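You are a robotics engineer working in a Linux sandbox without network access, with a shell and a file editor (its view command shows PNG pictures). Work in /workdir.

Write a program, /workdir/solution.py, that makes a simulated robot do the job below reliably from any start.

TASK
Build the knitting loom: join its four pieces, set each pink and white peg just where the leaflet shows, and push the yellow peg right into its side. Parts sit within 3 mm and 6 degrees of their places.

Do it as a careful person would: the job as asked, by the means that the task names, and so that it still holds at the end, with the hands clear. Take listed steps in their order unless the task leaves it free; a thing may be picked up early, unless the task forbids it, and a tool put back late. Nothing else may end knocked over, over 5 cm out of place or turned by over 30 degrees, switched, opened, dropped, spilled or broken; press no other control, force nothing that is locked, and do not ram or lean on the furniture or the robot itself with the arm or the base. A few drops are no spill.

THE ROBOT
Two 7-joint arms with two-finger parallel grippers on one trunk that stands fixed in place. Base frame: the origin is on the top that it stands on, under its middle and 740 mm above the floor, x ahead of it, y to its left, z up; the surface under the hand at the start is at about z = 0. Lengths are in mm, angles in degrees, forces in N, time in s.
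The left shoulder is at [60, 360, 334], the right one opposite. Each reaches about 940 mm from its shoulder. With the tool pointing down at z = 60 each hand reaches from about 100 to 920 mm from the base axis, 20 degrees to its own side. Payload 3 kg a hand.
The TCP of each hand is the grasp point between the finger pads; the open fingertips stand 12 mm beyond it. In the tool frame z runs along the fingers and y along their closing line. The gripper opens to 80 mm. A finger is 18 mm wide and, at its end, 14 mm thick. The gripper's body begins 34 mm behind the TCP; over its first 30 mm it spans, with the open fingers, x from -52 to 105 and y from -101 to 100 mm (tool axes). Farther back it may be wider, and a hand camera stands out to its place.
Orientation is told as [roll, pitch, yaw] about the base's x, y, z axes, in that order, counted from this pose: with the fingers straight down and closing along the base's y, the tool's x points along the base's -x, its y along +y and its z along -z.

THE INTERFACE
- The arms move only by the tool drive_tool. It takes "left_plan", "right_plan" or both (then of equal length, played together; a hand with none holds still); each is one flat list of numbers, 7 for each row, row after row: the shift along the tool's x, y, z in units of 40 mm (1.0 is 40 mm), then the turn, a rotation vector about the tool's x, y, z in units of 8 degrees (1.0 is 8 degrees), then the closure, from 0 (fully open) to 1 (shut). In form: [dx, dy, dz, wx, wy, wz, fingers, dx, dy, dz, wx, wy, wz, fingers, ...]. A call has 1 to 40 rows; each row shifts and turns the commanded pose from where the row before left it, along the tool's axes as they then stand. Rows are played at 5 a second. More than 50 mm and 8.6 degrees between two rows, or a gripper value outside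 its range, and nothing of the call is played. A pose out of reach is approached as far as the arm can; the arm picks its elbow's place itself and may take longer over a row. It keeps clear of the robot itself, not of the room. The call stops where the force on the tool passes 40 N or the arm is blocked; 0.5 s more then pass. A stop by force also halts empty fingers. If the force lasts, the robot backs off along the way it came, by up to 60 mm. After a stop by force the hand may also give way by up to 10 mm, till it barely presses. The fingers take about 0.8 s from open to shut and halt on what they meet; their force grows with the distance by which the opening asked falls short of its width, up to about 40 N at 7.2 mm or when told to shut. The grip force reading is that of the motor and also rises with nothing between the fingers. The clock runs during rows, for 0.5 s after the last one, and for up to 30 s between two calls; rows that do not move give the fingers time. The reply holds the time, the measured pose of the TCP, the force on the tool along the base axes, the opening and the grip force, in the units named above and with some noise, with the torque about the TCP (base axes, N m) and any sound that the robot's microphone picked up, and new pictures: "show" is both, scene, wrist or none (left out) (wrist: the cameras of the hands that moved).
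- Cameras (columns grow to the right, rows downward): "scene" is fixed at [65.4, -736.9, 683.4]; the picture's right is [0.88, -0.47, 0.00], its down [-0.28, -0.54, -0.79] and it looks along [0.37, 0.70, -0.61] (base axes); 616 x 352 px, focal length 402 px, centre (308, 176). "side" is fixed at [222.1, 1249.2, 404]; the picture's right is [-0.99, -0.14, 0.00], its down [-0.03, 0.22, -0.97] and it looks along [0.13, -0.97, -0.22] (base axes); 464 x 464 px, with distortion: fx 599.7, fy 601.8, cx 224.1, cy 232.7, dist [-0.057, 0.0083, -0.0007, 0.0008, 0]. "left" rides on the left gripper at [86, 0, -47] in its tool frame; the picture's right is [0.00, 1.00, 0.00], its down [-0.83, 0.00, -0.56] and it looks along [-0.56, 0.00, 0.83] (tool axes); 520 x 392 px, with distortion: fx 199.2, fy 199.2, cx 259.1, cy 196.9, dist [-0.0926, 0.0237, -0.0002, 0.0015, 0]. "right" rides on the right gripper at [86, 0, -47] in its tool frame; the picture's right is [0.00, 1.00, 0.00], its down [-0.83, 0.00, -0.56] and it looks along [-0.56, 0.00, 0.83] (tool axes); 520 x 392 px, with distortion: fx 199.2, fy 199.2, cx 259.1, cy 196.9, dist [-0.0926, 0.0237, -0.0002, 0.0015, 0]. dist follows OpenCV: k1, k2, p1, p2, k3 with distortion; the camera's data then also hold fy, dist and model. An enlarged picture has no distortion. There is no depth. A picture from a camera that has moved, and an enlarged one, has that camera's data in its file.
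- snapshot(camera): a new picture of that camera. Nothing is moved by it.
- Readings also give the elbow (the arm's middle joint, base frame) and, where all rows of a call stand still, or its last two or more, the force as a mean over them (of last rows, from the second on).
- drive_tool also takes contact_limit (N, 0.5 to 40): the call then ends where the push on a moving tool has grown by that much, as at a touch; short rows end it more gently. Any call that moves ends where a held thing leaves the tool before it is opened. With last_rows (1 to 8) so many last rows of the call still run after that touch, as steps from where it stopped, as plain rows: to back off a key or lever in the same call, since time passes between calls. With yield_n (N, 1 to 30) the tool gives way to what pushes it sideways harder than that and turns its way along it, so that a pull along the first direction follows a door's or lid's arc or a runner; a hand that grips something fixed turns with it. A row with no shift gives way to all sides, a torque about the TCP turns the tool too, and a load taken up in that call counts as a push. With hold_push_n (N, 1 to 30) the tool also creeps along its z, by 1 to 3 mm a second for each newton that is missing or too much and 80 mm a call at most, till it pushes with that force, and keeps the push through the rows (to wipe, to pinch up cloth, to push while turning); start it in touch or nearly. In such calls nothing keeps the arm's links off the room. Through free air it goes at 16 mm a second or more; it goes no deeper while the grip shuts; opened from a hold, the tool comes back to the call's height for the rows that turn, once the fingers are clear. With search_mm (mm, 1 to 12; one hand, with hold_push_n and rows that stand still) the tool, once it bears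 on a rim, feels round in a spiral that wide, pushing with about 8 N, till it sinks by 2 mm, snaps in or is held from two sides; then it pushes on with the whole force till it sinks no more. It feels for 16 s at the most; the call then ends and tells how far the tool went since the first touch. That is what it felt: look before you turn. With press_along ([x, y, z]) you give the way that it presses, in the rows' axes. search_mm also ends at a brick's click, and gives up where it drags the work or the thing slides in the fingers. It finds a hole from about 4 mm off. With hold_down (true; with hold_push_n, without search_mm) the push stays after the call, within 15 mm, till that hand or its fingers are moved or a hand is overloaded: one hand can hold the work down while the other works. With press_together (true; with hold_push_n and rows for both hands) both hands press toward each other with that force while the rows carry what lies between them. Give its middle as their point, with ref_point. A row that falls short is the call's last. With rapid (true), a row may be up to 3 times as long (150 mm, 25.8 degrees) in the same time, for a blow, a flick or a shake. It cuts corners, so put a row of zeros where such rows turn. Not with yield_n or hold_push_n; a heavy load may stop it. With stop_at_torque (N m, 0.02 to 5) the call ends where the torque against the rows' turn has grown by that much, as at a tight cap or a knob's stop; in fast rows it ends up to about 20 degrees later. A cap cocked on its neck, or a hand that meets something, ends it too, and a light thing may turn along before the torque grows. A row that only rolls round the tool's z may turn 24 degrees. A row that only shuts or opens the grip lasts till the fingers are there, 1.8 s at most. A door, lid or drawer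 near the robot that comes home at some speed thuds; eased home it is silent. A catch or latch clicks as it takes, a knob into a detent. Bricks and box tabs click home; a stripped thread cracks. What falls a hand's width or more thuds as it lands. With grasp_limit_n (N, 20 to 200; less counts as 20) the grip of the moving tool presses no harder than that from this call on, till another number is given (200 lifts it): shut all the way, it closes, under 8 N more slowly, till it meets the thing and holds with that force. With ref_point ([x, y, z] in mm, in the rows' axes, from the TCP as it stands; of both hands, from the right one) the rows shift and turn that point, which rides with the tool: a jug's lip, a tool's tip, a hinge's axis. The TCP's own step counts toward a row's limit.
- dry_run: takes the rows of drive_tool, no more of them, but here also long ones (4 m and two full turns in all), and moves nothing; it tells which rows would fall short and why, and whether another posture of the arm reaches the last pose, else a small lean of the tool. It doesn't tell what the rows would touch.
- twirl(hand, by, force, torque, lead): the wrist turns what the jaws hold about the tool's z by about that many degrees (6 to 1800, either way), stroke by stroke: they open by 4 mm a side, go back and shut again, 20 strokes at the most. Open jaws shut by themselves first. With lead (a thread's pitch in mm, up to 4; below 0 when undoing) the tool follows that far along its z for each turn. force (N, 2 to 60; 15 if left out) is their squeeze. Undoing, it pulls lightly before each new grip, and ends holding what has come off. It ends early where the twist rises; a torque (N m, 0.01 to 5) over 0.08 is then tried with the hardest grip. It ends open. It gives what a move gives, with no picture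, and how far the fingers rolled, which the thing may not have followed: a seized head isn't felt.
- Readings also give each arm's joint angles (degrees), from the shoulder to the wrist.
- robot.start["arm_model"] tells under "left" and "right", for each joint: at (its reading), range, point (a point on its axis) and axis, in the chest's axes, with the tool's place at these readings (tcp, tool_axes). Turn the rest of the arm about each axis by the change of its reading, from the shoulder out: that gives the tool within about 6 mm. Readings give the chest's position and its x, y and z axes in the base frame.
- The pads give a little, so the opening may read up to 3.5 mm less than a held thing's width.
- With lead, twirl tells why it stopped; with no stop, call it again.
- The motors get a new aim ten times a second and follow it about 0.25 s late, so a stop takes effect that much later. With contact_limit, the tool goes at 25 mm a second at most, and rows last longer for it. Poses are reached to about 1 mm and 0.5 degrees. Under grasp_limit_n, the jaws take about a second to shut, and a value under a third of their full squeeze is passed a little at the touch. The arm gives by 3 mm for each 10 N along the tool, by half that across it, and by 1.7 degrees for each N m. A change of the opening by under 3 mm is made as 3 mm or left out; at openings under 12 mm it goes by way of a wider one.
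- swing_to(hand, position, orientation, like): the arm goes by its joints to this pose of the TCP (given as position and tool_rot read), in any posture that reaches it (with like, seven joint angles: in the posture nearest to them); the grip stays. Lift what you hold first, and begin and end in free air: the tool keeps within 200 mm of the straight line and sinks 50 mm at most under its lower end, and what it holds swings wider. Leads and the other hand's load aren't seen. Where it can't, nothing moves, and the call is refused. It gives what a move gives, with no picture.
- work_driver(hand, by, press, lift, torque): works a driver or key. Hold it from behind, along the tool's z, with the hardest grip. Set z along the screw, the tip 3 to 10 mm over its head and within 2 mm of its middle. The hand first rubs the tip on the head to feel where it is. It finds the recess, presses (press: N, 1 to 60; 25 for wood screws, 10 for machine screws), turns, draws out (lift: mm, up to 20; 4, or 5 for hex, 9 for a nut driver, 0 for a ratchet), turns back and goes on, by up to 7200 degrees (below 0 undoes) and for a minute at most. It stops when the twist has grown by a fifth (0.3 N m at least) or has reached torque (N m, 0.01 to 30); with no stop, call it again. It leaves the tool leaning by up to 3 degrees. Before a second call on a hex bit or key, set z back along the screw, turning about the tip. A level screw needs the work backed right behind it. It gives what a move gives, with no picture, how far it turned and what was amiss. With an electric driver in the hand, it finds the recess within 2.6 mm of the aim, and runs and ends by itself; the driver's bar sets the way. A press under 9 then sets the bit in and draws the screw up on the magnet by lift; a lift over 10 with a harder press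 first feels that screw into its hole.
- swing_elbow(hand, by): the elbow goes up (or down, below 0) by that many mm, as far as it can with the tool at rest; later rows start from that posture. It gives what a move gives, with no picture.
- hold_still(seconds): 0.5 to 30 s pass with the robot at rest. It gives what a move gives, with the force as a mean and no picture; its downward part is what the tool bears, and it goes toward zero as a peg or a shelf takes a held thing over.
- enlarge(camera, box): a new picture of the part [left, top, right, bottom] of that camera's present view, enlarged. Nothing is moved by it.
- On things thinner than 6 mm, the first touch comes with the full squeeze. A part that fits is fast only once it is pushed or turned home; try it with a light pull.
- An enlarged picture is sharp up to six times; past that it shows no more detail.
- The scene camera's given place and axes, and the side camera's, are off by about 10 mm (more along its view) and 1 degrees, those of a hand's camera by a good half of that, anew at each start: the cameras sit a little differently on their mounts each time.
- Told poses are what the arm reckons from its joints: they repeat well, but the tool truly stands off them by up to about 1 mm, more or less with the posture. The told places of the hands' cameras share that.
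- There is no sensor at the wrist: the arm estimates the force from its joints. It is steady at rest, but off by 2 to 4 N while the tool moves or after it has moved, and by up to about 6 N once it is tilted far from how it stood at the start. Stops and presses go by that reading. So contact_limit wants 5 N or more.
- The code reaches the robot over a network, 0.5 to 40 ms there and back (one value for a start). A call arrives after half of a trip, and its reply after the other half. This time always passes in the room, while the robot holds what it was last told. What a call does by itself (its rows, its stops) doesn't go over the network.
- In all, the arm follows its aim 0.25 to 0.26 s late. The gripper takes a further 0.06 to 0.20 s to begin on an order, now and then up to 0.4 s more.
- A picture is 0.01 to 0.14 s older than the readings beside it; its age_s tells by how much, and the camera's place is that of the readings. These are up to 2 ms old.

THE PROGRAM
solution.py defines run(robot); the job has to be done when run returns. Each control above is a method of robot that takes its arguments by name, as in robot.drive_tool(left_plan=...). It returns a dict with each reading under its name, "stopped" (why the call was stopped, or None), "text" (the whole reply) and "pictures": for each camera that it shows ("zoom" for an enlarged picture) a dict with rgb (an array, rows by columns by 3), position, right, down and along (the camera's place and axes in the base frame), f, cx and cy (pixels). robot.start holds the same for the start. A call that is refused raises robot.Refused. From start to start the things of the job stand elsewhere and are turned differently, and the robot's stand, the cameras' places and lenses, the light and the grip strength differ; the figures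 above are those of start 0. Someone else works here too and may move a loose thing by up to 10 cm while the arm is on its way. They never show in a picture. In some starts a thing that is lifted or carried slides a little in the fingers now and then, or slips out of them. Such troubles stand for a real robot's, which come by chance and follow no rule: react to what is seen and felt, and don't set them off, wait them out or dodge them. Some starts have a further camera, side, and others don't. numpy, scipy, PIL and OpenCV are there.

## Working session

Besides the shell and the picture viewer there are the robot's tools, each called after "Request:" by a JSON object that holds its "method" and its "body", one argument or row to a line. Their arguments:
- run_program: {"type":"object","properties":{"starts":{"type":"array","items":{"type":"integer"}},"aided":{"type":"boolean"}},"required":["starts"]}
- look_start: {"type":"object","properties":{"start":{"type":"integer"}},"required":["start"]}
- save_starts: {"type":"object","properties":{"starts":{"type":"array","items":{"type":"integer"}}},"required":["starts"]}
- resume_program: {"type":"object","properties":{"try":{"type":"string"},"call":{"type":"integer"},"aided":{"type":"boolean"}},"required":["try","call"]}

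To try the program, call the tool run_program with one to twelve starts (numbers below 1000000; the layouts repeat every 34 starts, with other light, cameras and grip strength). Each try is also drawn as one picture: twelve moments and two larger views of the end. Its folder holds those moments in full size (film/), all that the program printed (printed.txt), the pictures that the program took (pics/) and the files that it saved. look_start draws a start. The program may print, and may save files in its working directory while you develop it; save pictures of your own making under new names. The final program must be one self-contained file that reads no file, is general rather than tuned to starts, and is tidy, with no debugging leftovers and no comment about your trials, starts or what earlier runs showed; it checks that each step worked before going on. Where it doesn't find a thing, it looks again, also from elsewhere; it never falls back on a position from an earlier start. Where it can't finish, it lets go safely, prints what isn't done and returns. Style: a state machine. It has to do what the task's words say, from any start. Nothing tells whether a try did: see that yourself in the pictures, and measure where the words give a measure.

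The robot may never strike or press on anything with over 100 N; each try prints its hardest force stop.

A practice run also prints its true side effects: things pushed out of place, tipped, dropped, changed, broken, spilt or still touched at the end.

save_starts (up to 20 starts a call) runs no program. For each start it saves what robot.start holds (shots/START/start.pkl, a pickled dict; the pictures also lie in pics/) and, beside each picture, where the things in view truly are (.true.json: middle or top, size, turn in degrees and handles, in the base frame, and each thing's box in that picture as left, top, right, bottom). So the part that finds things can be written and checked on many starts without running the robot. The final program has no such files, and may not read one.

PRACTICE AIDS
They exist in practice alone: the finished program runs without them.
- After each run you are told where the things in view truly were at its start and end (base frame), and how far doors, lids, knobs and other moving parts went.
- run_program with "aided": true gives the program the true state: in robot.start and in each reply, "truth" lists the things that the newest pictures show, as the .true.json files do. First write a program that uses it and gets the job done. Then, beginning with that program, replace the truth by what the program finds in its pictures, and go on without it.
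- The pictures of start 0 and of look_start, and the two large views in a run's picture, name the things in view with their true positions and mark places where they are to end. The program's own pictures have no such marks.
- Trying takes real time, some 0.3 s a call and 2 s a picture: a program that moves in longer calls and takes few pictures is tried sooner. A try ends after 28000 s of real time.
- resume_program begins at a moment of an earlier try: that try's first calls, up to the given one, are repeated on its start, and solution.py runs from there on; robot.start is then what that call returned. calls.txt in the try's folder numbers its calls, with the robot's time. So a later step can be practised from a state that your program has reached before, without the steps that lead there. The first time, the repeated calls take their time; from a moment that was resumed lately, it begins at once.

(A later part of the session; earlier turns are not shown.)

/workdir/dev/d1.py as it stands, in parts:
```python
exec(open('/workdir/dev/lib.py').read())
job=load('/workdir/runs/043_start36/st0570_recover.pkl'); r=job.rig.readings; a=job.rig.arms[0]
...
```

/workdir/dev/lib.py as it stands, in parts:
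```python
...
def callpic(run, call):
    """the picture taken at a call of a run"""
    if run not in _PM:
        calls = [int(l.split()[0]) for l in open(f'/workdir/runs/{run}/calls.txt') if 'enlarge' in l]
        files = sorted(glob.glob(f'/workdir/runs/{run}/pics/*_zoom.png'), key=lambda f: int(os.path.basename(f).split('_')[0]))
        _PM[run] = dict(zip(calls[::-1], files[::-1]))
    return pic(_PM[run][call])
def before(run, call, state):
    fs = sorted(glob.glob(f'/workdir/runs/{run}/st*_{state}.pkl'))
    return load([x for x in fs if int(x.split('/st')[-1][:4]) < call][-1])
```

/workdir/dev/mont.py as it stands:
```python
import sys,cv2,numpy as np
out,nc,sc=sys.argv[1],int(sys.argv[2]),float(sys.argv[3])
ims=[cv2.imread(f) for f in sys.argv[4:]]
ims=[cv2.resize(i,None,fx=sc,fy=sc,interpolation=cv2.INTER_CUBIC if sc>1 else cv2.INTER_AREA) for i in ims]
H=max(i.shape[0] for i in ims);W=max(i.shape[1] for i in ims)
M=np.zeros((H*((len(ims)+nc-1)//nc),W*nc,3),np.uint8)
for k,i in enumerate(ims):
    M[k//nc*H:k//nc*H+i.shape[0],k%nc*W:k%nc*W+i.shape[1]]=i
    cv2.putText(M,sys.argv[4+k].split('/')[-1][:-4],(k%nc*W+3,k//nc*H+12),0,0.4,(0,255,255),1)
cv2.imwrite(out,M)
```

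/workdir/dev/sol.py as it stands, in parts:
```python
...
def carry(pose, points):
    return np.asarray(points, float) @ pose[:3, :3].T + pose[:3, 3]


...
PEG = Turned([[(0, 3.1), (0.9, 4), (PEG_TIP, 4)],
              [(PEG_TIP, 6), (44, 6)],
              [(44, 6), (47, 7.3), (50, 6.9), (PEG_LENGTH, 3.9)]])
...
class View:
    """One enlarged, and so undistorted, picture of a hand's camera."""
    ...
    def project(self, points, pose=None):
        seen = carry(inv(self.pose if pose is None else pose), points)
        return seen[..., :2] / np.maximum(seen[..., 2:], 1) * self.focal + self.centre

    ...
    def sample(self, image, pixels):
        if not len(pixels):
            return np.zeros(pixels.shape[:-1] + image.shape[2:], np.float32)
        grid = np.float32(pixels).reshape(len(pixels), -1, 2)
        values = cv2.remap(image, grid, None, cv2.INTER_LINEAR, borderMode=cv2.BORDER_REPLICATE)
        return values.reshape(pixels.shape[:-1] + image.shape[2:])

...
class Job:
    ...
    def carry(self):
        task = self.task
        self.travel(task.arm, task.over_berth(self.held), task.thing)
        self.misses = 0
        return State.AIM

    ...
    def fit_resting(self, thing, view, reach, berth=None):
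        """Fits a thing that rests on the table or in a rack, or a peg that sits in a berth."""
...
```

```bash
cd /workdir && cat src/40_arms.py src/50_world.py
```

```text
# ---------------------------------------------------------------- moving the arms

class Trouble(Exception):
    """A step did not go as it should."""


class Rig:
    """The robot's controls, its latest readings and its two arms."""

    def __init__(self, robot):
        self.robot = robot
        self.readings = dict(robot.start)
        self.arms = [Arm(self, "right", -1), Arm(self, "left", 1)]

    def call(self, control, **arguments):
        try:
            reply = getattr(self.robot, control)(**arguments)
        except self.robot.Refused as refusal:
            raise Trouble(f"{control} was refused: {refusal}") from None
        if control != "dry_run":
            self.readings.update(reply)
        return reply


class Arm:
    """One arm with its hand and camera.

    A stance is a tool pose told from the arm's base: bearing, radius, height, yaw from the bearing, pitch, roll.
    The drift takes a pose as the latest picture has it to the same pose as the arm's readings have it.
    """
    SHOULDER_HEIGHT = 334.0
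    PARKING, FAR_PARKING = -45, -100
    TILES = ([30, 0, 270, 181], [250, 0, 490, 181], [30, 160, 270, 341], [250, 160, 490, 341])

    def __init__(self, rig, name, side):
        self.rig = rig
        self.name = name
        self.side = side
        self.base = np.add(rig.readings["arm_model"][name]["point"][0], rig.readings["chest position"]) * [1, 1, 0]
        self.lens = {key: rig.readings["pictures"][name].get(key) for key in ("f", "cx", "cy", "dist")}
        self.camera = Camera()
        self.closure = 0.0
        self.drift = np.eye(4)
        self.parked = None

    def reading(self, name):
        return np.array(self.rig.readings[f"{self.name}_{name}"], float)

    @property
    def pose(self):
        roll, pitch, yaw = self.reading("tool_rot")
        return frame(*self.reading("position"), yaw, pitch, roll) @ FINGERS_DOWN

    @property
    def width(self):
        return float(self.reading("gripper_width"))

    @property
    def force(self):
        return self.reading("wrist_force")

    @property
    def other(self):
        return next(arm for arm in self.rig.arms if arm is not self)

    def stance(self, pose):
        offset = pose[:3, 3] - self.base
        turn = (pose @ FINGERS_DOWN)[:3, :3]
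        yaw = wrap(yaw_of(turn) - heading(offset) + 45 * self.side) - 45 * self.side
        return np.array([heading(offset), norm(offset[:2]), offset[2], yaw,
                         -math.degrees(math.asin(turn[2, 0])), heading(turn[2, :0:-1])])

    def pose_at(self, stance):
        bearing, radius, z, yaw, pitch, roll = stance
        place = carry(frame(*self.base, bearing), [radius, 0, z])
        return frame(*place, bearing + yaw, pitch, roll) @ FINGERS_DOWN

    def wrist(self, pose):
        """Where the forearm ends for a tool pose if the elbow is up, with x pointing away from the arm's base."""
        plane = frame(yaw=heading(pose[:3, 3] - self.base))
        outward = carry(plane, [-pose[2, 2], 0, plane[:3, 0] @ pose[:3, 2]])
        return shifted(plane, pose[:3, 3] - 207 * pose[:3, 2] - 88 * outward / norm(outward))

    def spare_reach(self, pose):
        """How far the pose is from the limits of the elbow, in mm, and of the wrist's roll, in degrees."""
        span, yaw = norm(self.wrist(pose)[:3, 3] - self.base - [0, 0, self.SHOULDER_HEIGHT]), self.stance(pose)[3]
        return min(span - 216, 700 - span, 105 - self.side * yaw, 195 + self.side * yaw)

    def balls(self, with_hand):
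        """Balls that cover the base and the upper arm, and perhaps the rest of the arm."""
        joints = [self.base, self.base + [0, 0, self.SHOULDER_HEIGHT], self.reading("elbow")]
        if with_hand:
            joints += list(carry(self.pose, [[0, 0, -260], [0, 0, -60]]))
        return np.array([[*(self.base - [85, 0, 0]), 108]]
                        + [[*point, 85] for a, b in zip(joints, joints[1:]) for point in np.linspace(a, b, 7)])

    def rows(self, poses, step=40.0, turn=8.0):
        """Rows along straight lines from the present pose through the poses; None stands for a row of rest."""
        here, rows = self.pose, []
        for pose in poses:
            six = np.zeros(6) if pose is None else untwist(inv(here) @ pose)
            count = max(1, math.ceil(norm(six[:3]) / step), math.ceil(norm(six[3:]) / turn))
            shift, spin = six[:3] / count, six[3:] / count
            for _ in range(count):
                rows.append([*(shift / 40), *(spin / 8), self.closure])
                shift = shift @ twist([0, 0, 0, *spin])[:3, :3]
            here = here if pose is None else pose
        return rows

    def play(self, rows, **options):
        """Plays rows; tells why they were stopped, or None."""
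        self.parked = None
        for first in range(0, len(rows), 40):
            plan = {f"{self.name}_plan": [float(value) for row in rows[first:first + 40] for value in row]}
            stopped = self.rig.call("drive_tool", **plan, **options)["stopped"]
            if stopped:
                return stopped
        return None

    def try_move(self, *poses, step=40.0, turn=8.0, **options):
        return self.play(self.rows(poses, step, turn), **options)

    def move(self, *poses, **options):
        """Moves through the poses and makes sure that the hand arrives."""
        stopped = self.try_move(*poses, **options)
        miss = untwist(inv(self.pose) @ next(pose for pose in poses[::-1] if pose is not None))
        if stopped or norm(miss[:3]) > 8 or norm(miss[3:]) > 4:
            raise Trouble(f"the {self.name} hand did not arrive: {stopped or 'out of reach'}")

    def can_follow(self, poses):
        """Whether the robot says that the hand can go through these poses from where it is."""
        poses = [pose for pose in poses if pose is not None]
        rows = self.rows([poses[k] for k in np.unique(np.linspace(0, len(poses) - 1, 40).round().astype(int))],
                         math.inf, math.inf)
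        if np.linalg.norm(np.array(rows)[:, 3:6], axis=1).sum() * 8 > 715:
            return False
        reply = self.rig.call("dry_run", **{f"{self.name}_plan": [float(value) for row in rows for value in row]})
        return not any("fall short" in key for key in reply)

    def grip(self, width):
        """Sends the fingers to an opening; a jolt halts them, and they are then sent on."""
        self.closure = 1 - width / OPEN
        if self.try_move(None):
            self.try_move(None)

    def feel_round(self, direction):
        """Presses in a direction and feels round in a small spiral until the held thing sinks in."""
        self.try_move(None, hold_push_n=9, search_mm=3, press_along=(direction @ self.pose[:3, :3]).tolist())

    def perch(self, bearing):
        """Swings the camera high over the table, into a relaxed posture; the bearing counts toward the middle."""
        yaw = -self.side * bearing
        tool = self.pose_at([yaw, 320, 470, 0, 25, 0]) @ frame(*-MOUNT[:3, 3])
        stopped = self.rig.call("swing_to", hand=self.name, position=tool[:3, 3].tolist(), orientation=[0, 25, yaw],
                                like=[bearing, 0, 0, 110, 0, 100, 0])["stopped"]
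        if stopped:
            raise Trouble(f"the {self.name} arm was stopped: {stopped}")
        self.parked = bearing if bearing in (self.PARKING, self.FAR_PARKING) else None

    def picture(self, box):
        reply = self.rig.call("enlarge", camera=self.name, box=[float(edge) for edge in box])
        view = View(reply["pictures"]["zoom"], self.camera, self.pose, self.width,
                    np.vstack([self.balls(False), self.other.balls(True)]))
        self.drift = self.pose @ inv(view.tool)
        return view

    def tiles(self):
        return [self.picture(box) for box in self.TILES]

    def look(self, points):
        """An enlarged picture that shows these points as far as the camera does."""
        seen = carry(inv(self.pose @ self.camera.mount @ self.camera.error), points)
        rays = np.clip(seen[:, :2] / np.maximum(seen[:, 2:], 10), -1.5, 1.5)
        squares = (rays ** 2).sum(1, keepdims=True)
        k1, k2 = (0, 0) if self.lens["dist"] is None else self.lens["dist"][:2]
        pixels = [self.lens["cx"], self.lens["cy"]] + self.lens["f"] * rays * (1 + k1 * squares + k2 * squares ** 2)
        size = np.array([520.0, 392.0])
        low, high = np.clip(pixels.min(0) - 6, 0, size), np.clip(pixels.max(0) + 6, 0, size)
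        half = size / 2 * np.clip(((high - low) / size).max(), 1 / 6, 0.95)
        middle = np.clip((low + high) / 2, half, size - half)
        return self.picture(np.r_[middle - half, middle + half])
# ---------------------------------------------------------------- keeping clear

WRIST_BOX = ((-55, 55), (-55, 55), (-300, -150))
FOREARM_BOX = ((-50, 50), (-55, 130), (-50, 50))
TRUNK_BALLS = np.array([[0, 0, z, 52] for z in (0, 25, 50)] + [[45, y, 95, 30] for y in (-12, 12)]
                       + [[30 - z / 5, 0, z, 45] for z in range(100, 701, 30)], float)
COLUMN_BALLS = np.array([[-85, 0, 0, 108], [60, 0, 334, 98]] + [[0, 0, z, 98] for z in range(0, 361, 30)], float)
FLOOR = np.mgrid[60:640:15, -930:660:15].reshape(2, -1).T.astype(float)


def lowest_points(pose, boxes):
    boxes = np.asarray(boxes, float)
    return carry(pose, boxes.mean(2))[:, 2] - np.ptp(boxes, axis=2) @ np.abs(pose[2, :3]) / 2


class Room:
    """The obstacles at one moment, and the questions that a plan asks about them."""
    CELL = 4.0
    CORNER = np.array([-200.0, -1200.0])

    def __init__(self, clutter, things, arms):
        self.wall, self.table = clutter.wall, clutter.outline
        self.large = np.vstack([TRUNK_BALLS] + [COLUMN_BALLS + [*arm.base, 0] for arm in arms])
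        self.small = np.vstack([clutter.balls] + [thing.balls() for thing in things])
        self.tree = cKDTree(self.small[:, :3])
        self.spaces = {}

    def gap(self, pose, boxes, limit):
        """The least distance, up to the limit, from boxes at this pose to an obstacle."""
        boxes = np.asarray(boxes, float)
        middles, sizes = carry(pose, boxes.mean(2)), np.ptp(boxes, axis=2)
        spans = np.linalg.norm(sizes, axis=1) / 2 + limit + 8
        near = set().union(*self.tree.query_ball_point(middles, spans, return_sorted=False))
        balls = np.vstack([self.large, self.small[list(near)]])
        to_balls = box_distance(carry(inv(pose), balls[:, :3]), boxes) - balls[:, 3:]
        to_wall = self.wall[2] - middles[:, :2] @ self.wall[:2] - sizes @ np.abs(self.wall[:2] @ pose[:2, :3]) / 2
        return min(limit, to_balls.min(), to_wall.min() - 10)

    def hand_gap(self, pose, width, limit):
        boxes = hand_boxes(width) + [WRIST_BOX]
        lowest = lowest_points(pose, boxes)
        return -1.0 if lowest[:6].min() < 0.5 or lowest[6:].min() < 6 else self.gap(pose, boxes, limit)

    def sight_gap(self, point, eye):
        """How closely the line of sight to a point passes an obstacle."""
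        line = point + np.outer(np.arange(20, 90, 6), (eye - point) / norm(eye - point))
        distances, nearest = self.tree.query(line)
        return (distances - self.small[nearest, 3]).min()

    def free_space(self, places, above=-1.0):
        """For places on the table, the distance to its edge or to an obstacle that rises above a height."""
        if above not in self.spaces:
            self.spaces[above] = self._map_space(above)
        space = self.spaces[above]
        cells = np.clip(np.int32(np.round((places - self.CORNER) / self.CELL)), 0, np.array(space.shape[::-1]) - 1)
        return space[cells[..., 1], cells[..., 0]]

    def _map_space(self, above):
        free = np.zeros((550, 275), np.uint8)
        cv2.fillPoly(free, [np.int32((self.table - self.CORNER) / self.CELL)], 1)
        if above > 0:
            free[:, :int((self.wall[2] - self.CORNER[0]) / self.CELL)] = 1
        balls = np.vstack([self.large, self.small])
        balls = balls[balls[:, 2] + balls[:, 3] > above]
        for column, row, radius in np.unique(np.int32(np.round(np.c_[balls[:, :2] - self.CORNER, balls[:, 3]]
                                                               / self.CELL)), axis=0).tolist():
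            cv2.circle(free, (column, row), radius, 0, -1)
        return cv2.distanceTransform(free, cv2.DIST_L2, 5) * self.CELL

    def route(self, arm, start, goal, width, load=None):
        """Poses that lead up, round the arm's base and down to the goal; None if there is no clear way.

        A load is a shape and its pose in the hand.  Everything passes above the height of a peg.
        """
        def hang(pose):
            lowest = lowest_points(pose, hand_boxes(width)).min()
            return pose[2, 3] - (min(lowest, carry(pose @ load[1], load[0].bounds)[:, 2].min()) if load else lowest)

        def clear(pose):
            return (self.hand_gap(pose, width, 16) >= 16
                    and (load is None or self.gap(pose @ load[1], [load[0].box], 12) >= 12))

        first, last = arm.stance(start), arm.stance(goal)
        least = max(hang(start), hang(goal))
        for height, radius in itertools.product((least + 85, least + 160, 300), (None, 420, 340)):
            high = [np.r_[stance[:2], max(stance[2], height), stance[3:]] for stance in (first, last)]
            corners = high if radius is None else [high[0], *(np.r_[s[0], radius, s[2:]] for s in high), high[1]]
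            way = [arm.pose_at(corners[0])]
            for a, b in zip(corners, corners[1:]):
                span = np.abs(b - a) * [math.radians(max(a[1], b[1])) / 110, 1 / 110, 1 / 110, 1 / 24, 1 / 24, 1 / 24]
                count = math.ceil(max(span.max(), abs(b[0] - a[0] + b[3] - a[3]) / 24, 1e-3))
                way += [arm.pose_at(stance) for stance in np.linspace(a, b, count + 1)[1:]]
            if all(arm.spare_reach(pose) > -3 for pose in way[1:]) and all(clear(pose) for pose in way[1:-1]):
                return [way[0], None, *way[1:], None, goal]
        return None
```

```bash
cd /workdir && for s in 110 115 117 119; do echo == $s; grep -A14 'task yellow' runs/048_start$s/log.txt | cut -c1-220 | grep -v '^--' | head -34 | grep -v 'RECOVER\|SURVEY'; done | head -90; cat dev/lib.py
```

```text
== 110
  task yellow peg [ 477. -524.   15.] -> yellow peg [355. 146.  11.] right cost 3.93 pick [-23. 424.  22.  32.   0.  -0.] put [ 62. 573.  18. -63.   0.  -0.]
FETCH call 627 clock 826.6 real 1146
      fit 630 T yellow r 6 q 0.99 n 136 [-0.46 -0.18  0.83] [-0.02  0.16  0.22]
      fit 630 T yellow r 6 q 0.24 n 134 [ 0.01 -0.11 -1.17] [-0.1   0.69  0.47]
      fit 630 T yellow r 6 q 0.99 n 136 [-0.46 -0.18  0.83] [-0.02  0.16  0.22]
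    ! 632 drive_tool stopped in row 5 (right hand): the force on the tool changed by as much as was asked; the commanded pose now lies on the row's line, as far along as the tool got  [[0.7, -0.5, -0.4], [-1.2, -1.2, 0.4
  TROUBLE the right hand did not arrive: stopped in row 5 (right hand): the force on the tool changed by as much as was asked; the commanded pose now lies on the row's line, as far along as the tool got
  found {'wood_f': 3, 'teal_f': 3, 'purple_f': 1, 'pink': 7, 'white': 7, 'yellow': 1} lying 0 seated 18
CHOOSE call 686 clock 874.3 real 1249
  task yellow peg [ 478. -526.   15.] -> yellow peg [354. 147.  11.] right cost 5.93 pick [-23. 425.  22.  32.   0.  -8.] put [ 62. 573.  18. -63.  -0.  -0.]
FETCH call 687 clock 874.3 real 1264
      fit 690 T yellow r 6 q 1.0 n 135 [-1.18 -0.13  1.11] [-0.05  0.19  0.1 ]
      fit 690 T yellow r 6 q 0.3 n 135 [-0.71 -0.15 -0.84] [-0.07  0.53  0.08]
      fit 690 T yellow r 6 q 1.0 n 135 [-1.18 -0.13  1.11] [-0.05  0.19  0.1 ]
      fit 693 T yellow r 3 q 0.99 n 113 [-0.8  -0.02  0.36] [-0.    0.14  0.01]
CARRY call 695 clock 912.1 real 1273
AIM call 696 clock 918.7 real 1280
      fit 697 T yellow r 2 q 1.0 n 67 [ 0.51 -0.05 -0.38] [-0.04  0.3   0.15]
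      fit 697 G purple+teal r 8 q 0.82 n 240 [-0.87 -1.27  0.38] [ 0.07 -0.06 -0.23]
      fit 697 G purple+teal r 0 q 0.82 n 231 [ 0.14 -0.64 -0.15] [ 0.1  -0.08 -0.15]
      fit 697 G purple r 2 q 0.97 n 87 [-0.42 -0.51  0.08] [0.15 0.5  0.16]
      fit 697 G purple r 0 q 0.95 n 87 [-0.4  -0.5   0.08] [0.14 0.47 0.14]
ENTER call 697 clock 918.7 real 1282
      fit 699 T yellow r 2 q 1.0 n 68 [ 0.38 -0.02 -0.35] [0.01 0.09 0.14]
== 115
  task yellow peg [396. -55.  16.] -> yellow peg [324. 134.  10.] left cost 3.51 pick [-54. 532.  22. -93.   0.   0.] put [ -44.  327.   17. -136.    0.    0.]
FETCH call 628 clock 747.9 real 1233
      fit 631 T yellow r 6 q 0.99 n 132 [0.47 0.47 0.26] [ 0.02  0.01 -0.08]
      fit 631 T yellow r 6 q 0.51 n 134 [-0.25 -0.01  0.41] [-0.05  0.07 -0.07]
      fit 631 T yellow r 6 q 0.99 n 132 [0.47 0.47 0.26] [ 0.02  0.01 -0.08]
    ! 633 drive_tool stopped in row 5 (left hand): the force on the tool changed by as much as was asked; the commanded pose now lies on the row's line, as far along as the tool got  [[-0.6, 0.8, -0.6], [-1.2, 2.2, 0.1]]
  TROUBLE the left hand did not arrive: stopped in row 5 (left hand): the force on the tool changed by as much as was asked; the commanded pose now lies on the row's line, as far along as the tool got
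  found {'wood_f': 3, 'teal_f': 3, 'purple_f': 1, 'pink': 7, 'white': 7, 'yellow': 1} lying 0 seated 18
CHOOSE call 687 clock 792.2 real 1311
  task yellow peg [395. -55.  16.] -> yellow peg [324. 133.  11.] right cost 3.42 pick [ 43. 425.  23. 170.   0.   0.] put [ 64. 546.  18. 116.  -0.   0.]
FETCH call 688 clock 792.2 real 1320
      fit 691 T yellow r 6 q 0.99 n 135 [-0.34  0.    0.05] [ 0.01 -0.02 -0.06]
      fit 691 T yellow r 6 q 0.51 n 136 [-1.16 -0.53 -0.11] [ 0.07 -0.11 -0.01]
      fit 691 T yellow r 6 q 0.99 n 135 [-0.34  0.    0.05] [ 0.01 -0.02 -0.06]
      fit 694 T yellow r 3 q 1.0 n 109 [ 0.55  0.5  -0.06] [-0.03  0.09 -0.21]
CARRY call 696 clock 831.1 real 1329
AIM call 697 clock 834.0 real 1331
      fit 698 T yellow r 2 q 1.0 n 55 [0.3  0.04 0.22] [-0.07 -0.28 -0.11]
      fit 698 G purple+teal r 8 q 0.73 n 276 [-1.24 -1.04 -0.44] [ 0.09 -0.52  0.04]
      fit 698 G purple+teal r 0 q 0.58 n 274 [-0.9  -0.33 -0.46] [ 0.36 -0.01 -0.16]
      fit 698 G purple r 2 q 0.75 n 204 [ 0.02  0.23 -0.33] [ 0.11 -0.49 -0.01]
      fit 698 G purple r 0 q 0.75 n 204 [ 0.02  0.23 -0.32] [ 0.11 -0.48 -0.01]
ENTER call 698 clock 834.0 real 1332
      fit 700 T yellow r 2 q 0.93 n 29 [0.56 0.04 0.05] [ 0.01  0.25 -0.13]
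== 117
  task yellow peg [ 408. -204.   16.] -> yellow peg [379. 506.  11.] left cost 3.84 pick [ -60.  646.   23. -126.    0.    0.] put [  23.  324.   18. -161.    0.   -0.]
FETCH call 564 clock 701.7 real 1075
      fit 568 T yellow r 6 q 1.0 n 133 [-0.72 -0.79 -0.05] [ 0.01 -0.1   0.53]
      fit 568 T yellow r 6 q 0.53 n 133 [-0.97 -0.76  0.6 ] [0.02 0.17 0.45]
      fit 568 T yellow r 6 q 1.0 n 133 [-0.72 -0.79 -0.05] [ 0.01 -0.1   0.53]
    ! 570 drive_tool stopped in row 5 (left hand): the force on the tool changed by as much as was asked; the commanded pose now lies on the row's line, as far along as the tool got  [[-0.3, 2.8, 0.9], [-2.7, 1.2, -0.5]]
  TROUBLE the left hand did not arrive: stopped in row 5 (left hand): the force on the tool changed by as much as was asked; the commanded pose now lies on the row's line, as far along as the tool got
  found {'wood_f': 3, 'purple_f': 1, 'teal_f': 3, 'pink': 7, 'white': 7, 'yellow': 1} lying 0 seated 18
CHOOSE call 624 clock 751.8 real 1162
  task yellow peg [ 408. -205.   16.] -> yellow peg [380. 506.  11.] left cost 4.35 pick [-60. 647.  23.  55.  -0.   0.] put [ 23. 325.  18.  20.  -0.  -0.]
FETCH call 625 clock 751.8 real 1177
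      fit 628 T yellow r 6 q 1.0 n 133 [-1.22 -0.23  0.29] [0.05 0.47 0.3 ]
      fit 628 T yellow r 6 q 0.49 n 133 [-1.32 -0.24 -0.87] [0.06 0.51 0.48]
      fit 628 T yellow r 6 q 1.0 n 133 [-1.22 -0.23  0.29] [0.05 0.47 0.3 ]
      fit 631 T yellow r 3 q 1.0 n 104 [-0.48  0.15 -0.14] [-0.05 -0.11  0.03]
CARRY call 632 clock 790.2 real 1188
AIM call 633 clock 796.5 real 1195
      fit 634 T yellow r 2 q 1.0 n 64 [ 0.05  0.04 -0.07] [-0.03 -0.12 -0.16]
      fit 634 G purple+teal r 8 q 0.81 n 280 [-0.96 -0.05  0.13] [ 0.04 -0.2   0.07]
      fit 634 G purple+teal r 0 q 0.85 n 279 [-0.81  0.09  0.09] [ 0.02 -0.19  0.09]
      fit 634 G purple r 2 q 0.9 n 124 [-0.41 -0.14  0.2 ] [-0.37  0.45  0.13]
      fit 634 G purple r 0 q 0.91 n 124 [-0.41 -0.16  0.21] [-0.35  0.44  0.13]
ENTER call 634 clock 796.5 real 1197
      fit 636 T yellow r 2 q 1.0 n 64 [ 0.03  0.02 -0.12] [-0.04 -0.05 -0.15]
== 119
  task yellow peg [469. -78.  16.] -> yellow peg [315.  31.  10.] left cost 3.43 pick [ -48.  572.   23. -169.   -0.   -0.] put [-49. 428.  17.  62.  -0.  -0.]
FETCH call 540 clock 683.8 real 1055
      fit 543 T yellow r 6 q 1.0 n 138 [-0.12 -1.3  -0.44] [-0.18 -0.2   0.21]
      fit 543 T yellow r 6 q 0.55 n 138 [ 0.05 -1.47  0.87] [0.2  0.25 0.18]
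      fit 543 T yellow r 6 q 1.0 n 138 [-0.12 -1.3  -0.44] [-0.18 -0.2   0.21]
    ! 545 drive_tool stopped in row 5 (left hand): the force on the tool changed by as much as was asked; the commanded pose now lies on the row's line, as far along as the tool got  [[-0.9, 0.1, 0.6], [1.2, 1.1, 1.7]]
  TROUBLE the left hand did not arrive: stopped in row 5 (left hand): the force on the tool changed by as much as was asked; the commanded pose now lies on the row's line, as far along as the tool got
  found {'wood_f': 3, 'purple_f': 1, 'teal_f': 3, 'pink': 7, 'white': 7, 'yellow': 1} lying 0 seated 18
CHOOSE call 599 clock 733.5 real 1132
  task yellow peg [468. -79.  17.] -> yellow peg [315.  31.  11.] right cost 3.22 pick [ 38. 487.  24. 105.   0.   0.] put [ 55. 488.  18. -40.  -0.   0.]
FETCH call 600 clock 733.5 real 1149
      fit 603 T yellow r 6 q 0.98 n 135 [ 0.28 -0.8  -0.51] [-0.15 -0.21  0.12]
      fit 603 T yellow r 6 q 0.5 n 136 [ 0.34 -0.91  0.69] [0.26 0.34 0.25]
      fit 603 T yellow r 6 q 0.98 n 135 [ 0.28 -0.8  -0.51] [-0.15 -0.21  0.12]
import sys, json, glob, os
from PIL import Image
exec(open('/workdir/dev/sol.py').read()); exec(open('/workdir/dev/tail.py').read())
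DEV.log = sys.stdout; DEV.state = 'survey'
def pic(path):
    d = json.load(open(path[:-4] + '.json')); d['rgb'] = np.array(Image.open(path).convert('RGB')); return d
def load(name):
    class U(pickle.Unpickler):
        def persistent_load(s, k): return None if k == 'robot' else _G[k]
        def find_class(s, m, n): return globals()[n] if m == '<run_path>' else super().find_class(m, n)
    return U(open(name, 'rb')).load()[0]
_PM = {}
def callpic(run, call):
    """the picture taken at a call of a run"""
    if run not in _PM:
        calls = [int(l.split()[0]) for l in open(f'/workdir/runs/{run}/calls.txt') if 'enlarge' in l]
        files = sorted(glob.glob(f'/workdir/runs/{run}/pics/*_zoom.png'), key=lambda f: int(os.path.basename(f).split('_')[0]))
        _PM[run] = dict(zip(calls[::-1], files[::-1]))
    return pic(_PM[run][call])
def before(run, call, state):
    fs = sorted(glob.glob(f'/workdir/runs/{run}/st*_{state}.pkl'))
    return load([x for x in fs if int(x.split('/st')[-1][:4]) < call][-1])
```

```bash
cd /workdir && for p in 110:632 115:633 117:570 119:545 119:605 107:66; do s=${p%:*}; c=${p#*:}; echo == $s; grep -E "^ *($((c-1))|$c|$((c+1))) " runs/048_start$s/calls.txt | cut -c1-260; done; ls runs/048_start119 | head -20; ls runs/048_start119/film; python3 dev/mont.py /tmp/a.png 3 0.6 runs/048_start110/d0630* runs/048_start115/d0631* runs/048_start117/d0568* runs/048_start119/d0543* runs/048_start119/d0603* runs/048_start110/d0693*
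```

```text
== 110
631 836.4 s drive_tool
632 838.9 s drive_tool
633 840.1 s drive_tool
== 115
632 753.0 s drive_tool
633 755.7 s drive_tool
634 756.4 s drive_tool
== 117
569 713.4 s drive_tool
570 716.0 s drive_tool
571 716.7 s drive_tool
== 119
544 693.0 s drive_tool
545 695.6 s drive_tool
546 696.3 s drive_tool
== 119
604 769.6 s drive_tool
605 772.1 s drive_tool
606 772.9 s drive_tool
== 107
65 117.6 s drive_tool
66 120.1 s drive_tool
67 120.9 s drive_tool
calls.txt
d0057_find_side_hole.jpg
d0063_fetch.jpg
d0066_fetch.jpg
d0070_aim.jpg
d0075_check.jpg
d0081_fetch.jpg
d0084_fetch.jpg
d0088_aim.jpg
d0093_check.jpg
d0098_fetch.jpg
d0101_fetch.jpg
d0104_aim.jpg
d0109_check.jpg
d0112_find_side_hole.jpg
d0116_fetch.jpg
d0119_fetch.jpg
d0122_aim.jpg
d0124_enter.jpg
d0126_enter.jpg
00_0s.png
01_23s.png
02_74s.png
03_134s.png
04_174s.png
05_219s.png
06_293s.png
07_365s.png
08_459s.png
09_570s.png
10_702s.png
11_886s.png
```

View /tmp/a.png

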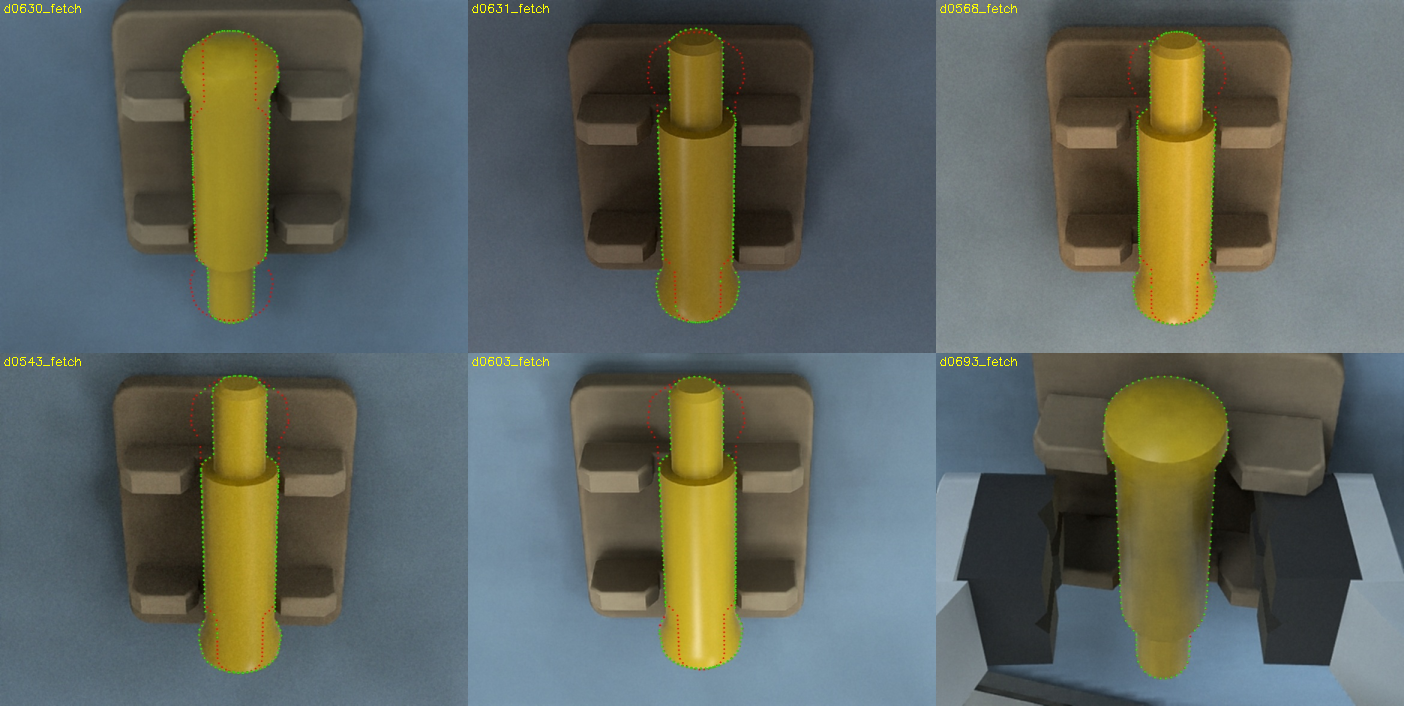

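```bash
cd /workdir && grep -l 'task yellow' runs/0[34]*/log.txt | while read f; do n=$(grep -A6 'task yellow' $f | grep -c 'TROUBLE.*did not arrive'); echo -n "$(basename $(dirname $f)):$n "; done; echo; sed -n 1,242p src/10_shapes.py | grep -n -i -A12 'cradle\|def hand_boxes' | head -120; grep -n -i -B1 -A12 'def cradle_under\|def on_cradle' src/*.py | head -60
```

```text
030_start4:0 037_start37:0 037_start44:0 037_start48:0 037_start56:0 037_start57:3 037_start63:0 038_start45:0 038_start60:0 038_start75:0 038_start90:0 042_start40:0 042_start59:0 042_start64:0 042_start68:0 042_start69:0 042_start91:0 043_start36:1 044_start36:0 045_start36:0 048_start110:1 048_start114:0 048_start115:1 048_start117:1 048_start118:0 048_start119:2 048_start120:0 
183:CRADLE = Prism(rectangle(46, 46), height=16.0)
184-PEG = Turned([[(0, 3.1), (0.9, 4), (PEG_TIP, 4)],
185-              [(PEG_TIP, 6), (44, 6)],
186-              [(44, 6), (47, 7.3), (50, 6.9), (PEG_LENGTH, 3.9)]])
187-SIDE_HOLE = frame(19, -15, 11, yaw=-90, pitch=90)
188-
189-
190-@dataclass(eq=False)
191-class Thing:
192-    shape: object
193-    colour: str
194-    pose: np.ndarray
195-
src/30_finding.py-197-
src/30_finding.py:198:def on_cradle(peg):
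src/30_finding.py-199-    """Whether the yellow peg is neither on the table nor in the purple bar."""
src/30_finding.py-200-    return peg.place[2] > 13.5
src/30_finding.py-201-
src/30_finding.py-202-
src/30_finding.py:203:def cradle_under(peg):
src/30_finding.py-204-    return Thing(CRADLE, "wood", frame(*carry(peg.pose, [0, 0, 29])[:2], 0, heading(peg.pose[:3, 2])))
src/30_finding.py-205-
src/30_finding.py-206-
src/30_finding.py-207-def side_hole_contrast(view, bar_pose):
src/30_finding.py-208-    """How much the place of the side hole differs from the wall beside it; near 0 on the plain side."""
src/30_finding.py-209-    patch = np.mgrid[-7:7.1:0.5, -7:7.1:0.5, :1].reshape(3, -1).T
src/30_finding.py-210-
src/30_finding.py-211-    def roughness(along):
src/30_finding.py-212-        light = view.sample(view.tints[..., 2], view.project(carry(bar_pose @ frame(along) @ SIDE_HOLE, patch)))
src/30_finding.py-213-        light = cv2.GaussianBlur(light.reshape(29, 29), (0, 0), 1.5).ravel()
src/30_finding.py-214-        shading = np.c_[patch[:, :2], patch[:, 0] ** 2, np.ones(len(patch))]
src/30_finding.py-215-        return np.std(light - shading @ np.linalg.lstsq(shading, light, rcond=None)[0])
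```

```bash
cd /workdir && cat src/20_vision.py
```

```text
# ---------------------------------------------------------------- the hand and its camera

MOUNT = frame(85.8, 0, -47.1, yaw=90, roll=-34.23)
OPEN = 80.0
BODY_BOXES = [((-18, 18), (-101, 101), (-48, -34)),
              ((-24, 24), (-104, 104), (-100, -46)),
              ((-53, -28), (-14, 14), (-77, -45)),
              ((72, 100), (-14, 14), (-70, -47)),
              ((86, 110), (-14, 14), (-84, -58)),
              ((24, 80), (-8, 8), (-106, -66)),
              ((-48, 48), (-82, 82), (-150, -100))]


def finger_boxes(width):
    """Boxes in the tool's frame: for each finger its tip, its slanting middle and its root."""
    boxes = []
    for inner, outer, thick, heights in ((0, 14.5, 9, (-7, 12)), (7, 20, 10, (-14, -7)), (10, 26, 10.5, (-34, -14))):
        boxes += [((-thick, thick), sorted((side * (width / 2 + inner), side * (width / 2 + outer))), heights)
                  for side in (-1, 1)]
    return boxes


def hand_boxes(width):
    return finger_boxes(width) + BODY_BOXES


# Each colour is a product of tests on a pixel's tints (see View.tints), counted from the table's.
COLOURS = {
    "teal": lambda r, b, light: (ramp(-r, 0.1, 0.3), ramp(b + 0.25 * r, 0.1, 0)),
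    "purple": lambda r, b, light: (ramp(b, 0.04, 0.16), ramp(r, 0.08, 0.24), ramp(b - 0.45 * r, -0.08, 0)),
    "pink": lambda r, b, light: (ramp(r, 0.28, 0.55), ramp(b - 0.3 * r, -0.42, -0.3), ramp(b - 0.45 * r, 0, -0.08)),
    "yellow": lambda r, b, light: (ramp(-b - 1.5 * r, 0.05, 0.3), ramp(-b, 0.4, 0.7), ramp(r, 0.05, 0.15)),
    "wood": lambda r, b, light: (ramp(r - b - 0.2 * np.clip(light, -0.8, 0), 0.4, 0.53), ramp(-b, 0.14, 0.22),
                                 ramp(-b - 1.5 * r, 0.25, 0.1)),
    "white": lambda r, b, light: (ramp(r - b + 0.4 * np.clip(light, 0, 0.3), 0.06, 0.22),
                                  ramp(r - b - 0.2 * np.clip(light, -0.8, 0), 0.53, 0.4),
                                  ramp(np.abs(r + b), 0.2, 0.12), ramp(light, -1.0, -0.7)),
    "table": lambda r, b, light: (ramp(r - b, 0.16, 0.1), ramp(np.hypot(r, b), 0.17, 0.11), ramp(light, -1.1, -0.9)),
    "black": lambda r, b, light: (ramp(light, 0.1, -0.9),),
}


class Camera:
    """What is learnt about a hand's camera: where it is told to sit, the error of that, and the table's tints."""

    def __init__(self):
        self.mount = MOUNT
        self.error = np.eye(4)
        self.table = np.zeros(3)


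class View:
    """One enlarged, and so undistorted, picture of a hand's camera."""

    def __init__(self, picture, camera, reading, width, robot_balls=()):
        self.camera = camera
        self.reading = reading
        self.width = width
        self.robot_balls = np.reshape(robot_balls, (-1, 4))
        self.rgb = np.asarray(picture["rgb"])
        self.focal = float(picture["f"])
        self.centre = np.array([picture["cx"], picture["cy"]], float) - 0.5
        self.size = np.array(self.rgb.shape[1::-1])
        u, _, v = np.linalg.svd(np.c_[picture["right"], picture["down"], picture["along"]])
        self.told = np.eye(4)
        self.told[:3, :3], self.told[:3, 3] = u @ v, picture["position"]
        self.maps = {}

    @property
    def tool(self):
        return self.told @ inv(self.camera.mount)

    @property
    def pose(self):
        return self.told @ self.camera.error

    @property
    def eye(self):
        return self.pose[:3, 3]

    @property
    def matrix(self):
        lens = np.array([[self.focal, 0, self.centre[0]], [0, self.focal, self.centre[1]], [0, 0, 1]])
        return lens @ inv(self.pose)[:3]

    def project(self, points, pose=None):
        seen = carry(inv(self.pose if pose is None else pose), points)
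        return seen[..., :2] / np.maximum(seen[..., 2:], 1) * self.focal + self.centre

    def contains(self, pixels, margin=1.0):
        return ((pixels >= margin) & (pixels <= self.size - 1 - margin)).all(-1)

    def scale(self, point):
        """Pixels per mm at a point."""
        return self.focal / max(carry(inv(self.pose), point)[2], 20)

    def fill(self, mask, points, value):
        """Paints the convex outline of some points into a mask."""
        cv2.fillConvexPoly(mask, cv2.convexHull(np.int32(np.round(self.project(points)))), value)

    def behind_robot(self, points):
        """Which points have an arm or this camera's own hand in front of them."""
        middles, radii = self.robot_balls[:, :3] - self.eye, self.robot_balls[:, 3]
        rays = points - self.eye
        lengths = np.linalg.norm(rays, axis=1, keepdims=True)
        ahead = rays @ middles.T / lengths
        run = np.clip(ahead, 0, lengths)
        arms = (middles ** 2).sum(1) - 2 * run * ahead + run ** 2 < radii ** 2
        boxes = np.array(finger_boxes(self.width) + BODY_BOXES[:2], float) + [-1.2, 1.2]
        eye = carry(inv(self.tool), self.eye)
        low, high = ((boxes[..., k] - eye) / (rays @ self.tool[:3, :3] + 1e-9)[:, None] for k in (0, 1))
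        enter, leave = np.minimum(low, high).max(2), np.maximum(low, high).min(2)
        return arms.any(1) | ((enter < leave) & (enter > 0) & (enter < 1)).any(1)

    @cached_property
    def clear(self):
        """1 where the picture shows the room, 0 where the robot is in the way."""
        pixels = np.mgrid[:self.size[0]:4, :self.size[1]:4].T + 1.5
        rays = np.dstack([(pixels - self.centre) / self.focal, np.ones(pixels.shape[:2])])
        blocked = self.behind_robot(carry(self.pose, 1000 * rays.reshape(-1, 3))).reshape(pixels.shape[:2])
        return cv2.resize(np.float32(~blocked), tuple(map(int, self.size)), interpolation=cv2.INTER_NEAREST)

    def shows(self, points):
        seen = self.contains(self.project(points), 3)
        if seen.any():
            seen[seen] = ~self.behind_robot(points[seen])
        return seen

    @cached_property
    def smooth(self):
        return cv2.GaussianBlur(np.float32(self.rgb), (0, 0), 0.8)

    @property
    def tints(self):
        """Logarithms of red over green, blue over green, and green."""
        red, green, blue = cv2.split(np.log(self.smooth + 4))
        return np.dstack([red - green, blue - green, green])

    def likeness(self, colour):
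        """For each pixel, from 0 to 1, how well it matches a colour."""
        if colour not in self.maps:
            tints = cv2.split(np.float32(self.tints - self.camera.table))
            self.maps[colour] = np.float32(math.prod(COLOURS[colour](*tints)))
        return self.maps[colour]

    def sample(self, image, pixels):
        if not len(pixels):
            return np.zeros(pixels.shape[:-1] + image.shape[2:], np.float32)
        grid = np.float32(pixels).reshape(len(pixels), -1, 2)
        values = cv2.remap(image, grid, None, cv2.INTER_LINEAR, borderMode=cv2.BORDER_REPLICATE)
        return values.reshape(pixels.shape[:-1] + image.shape[2:])

    def share(self, colour, points):
        """How much of the colour is seen at these points; None if most of them are out of sight."""
        seen = self.shows(points)
        if seen.mean() < 0.5:
            return None
        return float(self.sample(self.likeness(colour), self.project(points[seen])).mean())


# ---------------------------------------------------------------- fitting shapes to pictures

@dataclass
class Matches:
    """Edge points of a shape, the pixels where they were found, and the edges' normals in the picture."""
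    view: View
    points: np.ndarray
    pixels: np.ndarray
    normals: np.ndarray
    sought: int

    def misses(self, pose, camera_pose=None):
        return ((self.view.project(carry(pose, self.points), camera_pose) - self.pixels) * self.normals).sum(1)


def peak_offsets(strength, offsets):
    """For each row the place of its highest value, between the samples, and that value."""
    rows = np.arange(len(strength))
    best = np.clip(strength.argmax(1), 1, len(offsets) - 2)
    before, peak, after = (strength[rows, best + k] for k in (-1, 0, 1))
    nudge = np.clip((before - after) / np.minimum(2 * (before - 2 * peak + after), -1e-9), -1, 1)
    return offsets[best] + nudge * (offsets[1] - offsets[0]), np.where((peak >= before) & (peak >= after), peak, 0)


def in_sight(view, points, others):
    seen = view.shows(points)
    seen[seen] = ~hidden(points[seen], view.eye, others)
    return seen


def visible_contour(view, shape, pose, others=()):
    contour = shape.contour(carry(inv(pose), view.eye))
    return contour.select(in_sight(view, carry(pose, contour.points), others))


def match_edges(view, contour, pose, colours, reach):
    """Looks for a contour's edges within `reach` pixels: from afar by colour, close by by contrast."""
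    coarse = reach > 3
    if coarse:
        contour = contour.select(contour.kinds != Contour.CREASE)
    if not len(contour.points):
        return Matches(view, contour.points, np.zeros((0, 2)), np.zeros((0, 2)), 0)
    pixels = view.project(carry(pose, contour.points))
    along, outward = (view.project(carry(pose, contour.points + 0.1 * d)) - pixels
                      for d in (contour.tangents, contour.outward))
    normals = along[:, ::-1] * [1, -1] / (np.linalg.norm(along, axis=1, keepdims=True) + 1e-9)
    normals *= np.sign((normals * outward).sum(1))[:, None]

    step, side = (0.5, 4) if coarse else (0.25, 4)
    count = math.ceil(reach / step)
    offsets = np.arange(-count, count + 1) * step
    line = pixels[:, None] + (np.arange(-count - side, count + side + 1) * step)[:, None] * normals[:, None]
    rgb = view.sample(view.smooth, line)
    inner, outer = slice(0, -2 * side), slice(2 * side, None)
    change = rgb[:, inner] - rgb[:, outer]
    darker = change.mean(2) / (rgb[:, inner].mean(2) + 10)
    is_hole = (contour.kinds == Contour.HOLE)[:, None]
    if coarse:
        own = sum(view.sample(view.likeness(colour), line) for colour in colours)
        strength = np.where(is_hole, 1.2 * darker * own[:, inner], own[:, inner] - own[:, outer])
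        found, peak = peak_offsets(strength * (1 - 0.4 * (offsets / reach) ** 2), offsets)
        good = peak > 0.22
    else:
        strength = np.linalg.norm(change, axis=2) + np.linalg.norm(change - change.mean(2, keepdims=True), axis=2)
        strength[is_hole & (darker < 0)] = 0
        found, peak = peak_offsets(strength * (1 - 0.15 * (offsets / reach) ** 2), offsets)
        good = peak > 9
    return Matches(view, contour.points[good], (pixels + found[:, None] * normals)[good], normals[good], len(good))


@dataclass
class Fit:
    pose: np.ndarray
    matches: list

    @property
    def sought(self):
        """How many edge points were in sight."""
        return sum(match.sought for match in self.matches)

    @cached_property
    def quality(self):
        """The share of them that agree with the pictures."""
        return sum((np.abs(match.misses(self.pose)) < 0.9).sum() for match in self.matches) / max(self.sought, 25)


def solve_pose(matches, pose, guess, pivot, slack, tolerance):
    """Gauss-Newton on the edge misses, held to the guess by `slack` (mm and degrees about the pivot).

    A seventh unknown is by how many pixels blur and shading make the shape look fatter or thinner all round.
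    """
    stiffness = 1 / np.square([*slack, 0.4])
    for _ in range(4):
        normal, pull = np.diag(stiffness), -np.r_[untwist(inv(guess @ pivot) @ pose @ pivot), 0] * stiffness
        nudges = [pose @ pivot @ twist(0.05 * axis) @ inv(pivot) for axis in np.eye(6)]
        for match in matches:
            if len(match.points):
                misses = match.misses(pose)
                slopes = np.column_stack([*((match.misses(nudge) - misses) / 0.05 for nudge in nudges),
                                          np.ones(len(misses))])
                weights = min(1, 40 / len(misses)) / (tolerance ** 2 + misses ** 2 * (1 + (misses / tolerance) ** 2 / 9))
                normal = normal + slopes.T @ (slopes * weights[:, None])
                pull = pull - slopes.T @ (misses * weights)
        pose = pose @ pivot @ twist(np.linalg.solve(normal, pull)[:6]) @ inv(pivot)
    return pose


def fit_shape(shape, colours, guess, views, slack, reach, others=(), axes=np.eye(4)):
    """Fits a shape that is within `reach` mm of the guess and perhaps behind some others.

    The slack counts along the given axes.  With a reach of 0 the guess is only polished.
    """
    middle = carry(guess, shape.middle)
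    pivot = inv(guess) @ shifted(axes, middle - axes[:3, 3])
    views = [view for view in views if view.shows(carry(guess, shape.balls[:, :3])).any()]
    pose, matches = guess, []
    if views:
        scales = np.array([view.scale(middle) for view in views])
        spans = [reach] * math.ceil(reach / 9)
        while spans and spans[-1] * scales.max() > 5:
            spans.append(spans[-1] * 0.6)
        for reaches in [np.maximum(span * scales, 3.5) for span in spans] + [[2.5] * len(views), [1.8] * len(views)]:
            matches = [match_edges(view, visible_contour(view, shape, pose, others), pose, colours, pixels)
                       for view, pixels in zip(views, reaches)]
            pose = solve_pose(matches, pose, guess, pivot, np.asarray(slack, float), max(0.35, max(reaches) / 6))
    return Fit(pose, matches)
```

```bash
cd /workdir && cat > dev/y1.py <<'E'
exec(open('/workdir/dev/lib.py').read())
out=[]
for run,call in [('048_start110',630),('048_start110',690),('048_start115',631),('048_start117',568),('048_start117',628),('048_start119',543),('048_start119',603)]:
    j=before(run,call,'fetch'); t=j.task; arm=t.arm
    v=View(callpic(run,call),arm.camera,np.eye(4),26)
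    t.thing.pose=t.origin
    f=j.fit_resting(t.thing,v,6); p=f.pose
    eye=carry(inv(p),v.eye)
    print(run,call,f.quality,carry(p,PEG.middle),'eye along',eye[2], 'tilt',p[2,2]*57.3)
    ax=p[:3,2]; side=np.cross([0,0,1],ax)
    g=np.mgrid[-30:30:0.2,-5:60:0.2].T
    row=[]
    for h in (1,):
        pts=p[:3,3]+g[...,1:2]*ax+g[...,0:1]*side+[0,0,h]
        im=v.sample(np.float32(v.rgb),v.project(pts)); im=np.uint8(np.clip(im*200/im.max()*1.4,0,255))[...,::-1].copy()
        for a in (19,37): cv2.line(im,(0,int((a+5)*5)),(299,int((a+5)*5)),(0,0,255),1)
        cv2.putText(im,f'{run[-3:]} {call} eye {eye[2]:.0f}',(2,12),0,.45,(0,255,255))
        row.append(im)
    out.append(np.vstack(row))
out.append(out[-1]*0)
cv2.imwrite('/tmp/a.png',np.vstack([np.hstack(out[:4]),np.hstack(out[4:])]))
E
python3 dev/y1.py
```

```text
048_start110 630 0.9852941176470589 [ 450.15 -527.86   15.83] eye along 116.89720929539453 tilt 0.185465747014675
048_start110 690 1.0 [ 450.67 -529.95   15.91] eye along 111.82636351014833 tilt 0.21667183669389256
048_start115 631 0.9924242424242424 [374.25 -68.73  15.77] eye along -61.7931838596823 tilt -0.11122623463264979
048_start117 568 1.0 [ 380.89 -202.5    16.28] eye along -64.05888320347822 tilt -0.36542043308426236
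048_start117 628 1.0 [ 380.78 -202.33   16.61] eye along 115.56165037224918 tilt 0.28902050463056034
048_start119 543 1.0 [447.49 -63.86  16.14] eye along -50.623402137592905 tilt -0.06962322937244414
048_start119 603 0.9777777777777777 [447.45 -63.79  16.39] eye along -63.353320646228326 tilt -0.3007237703072172
```

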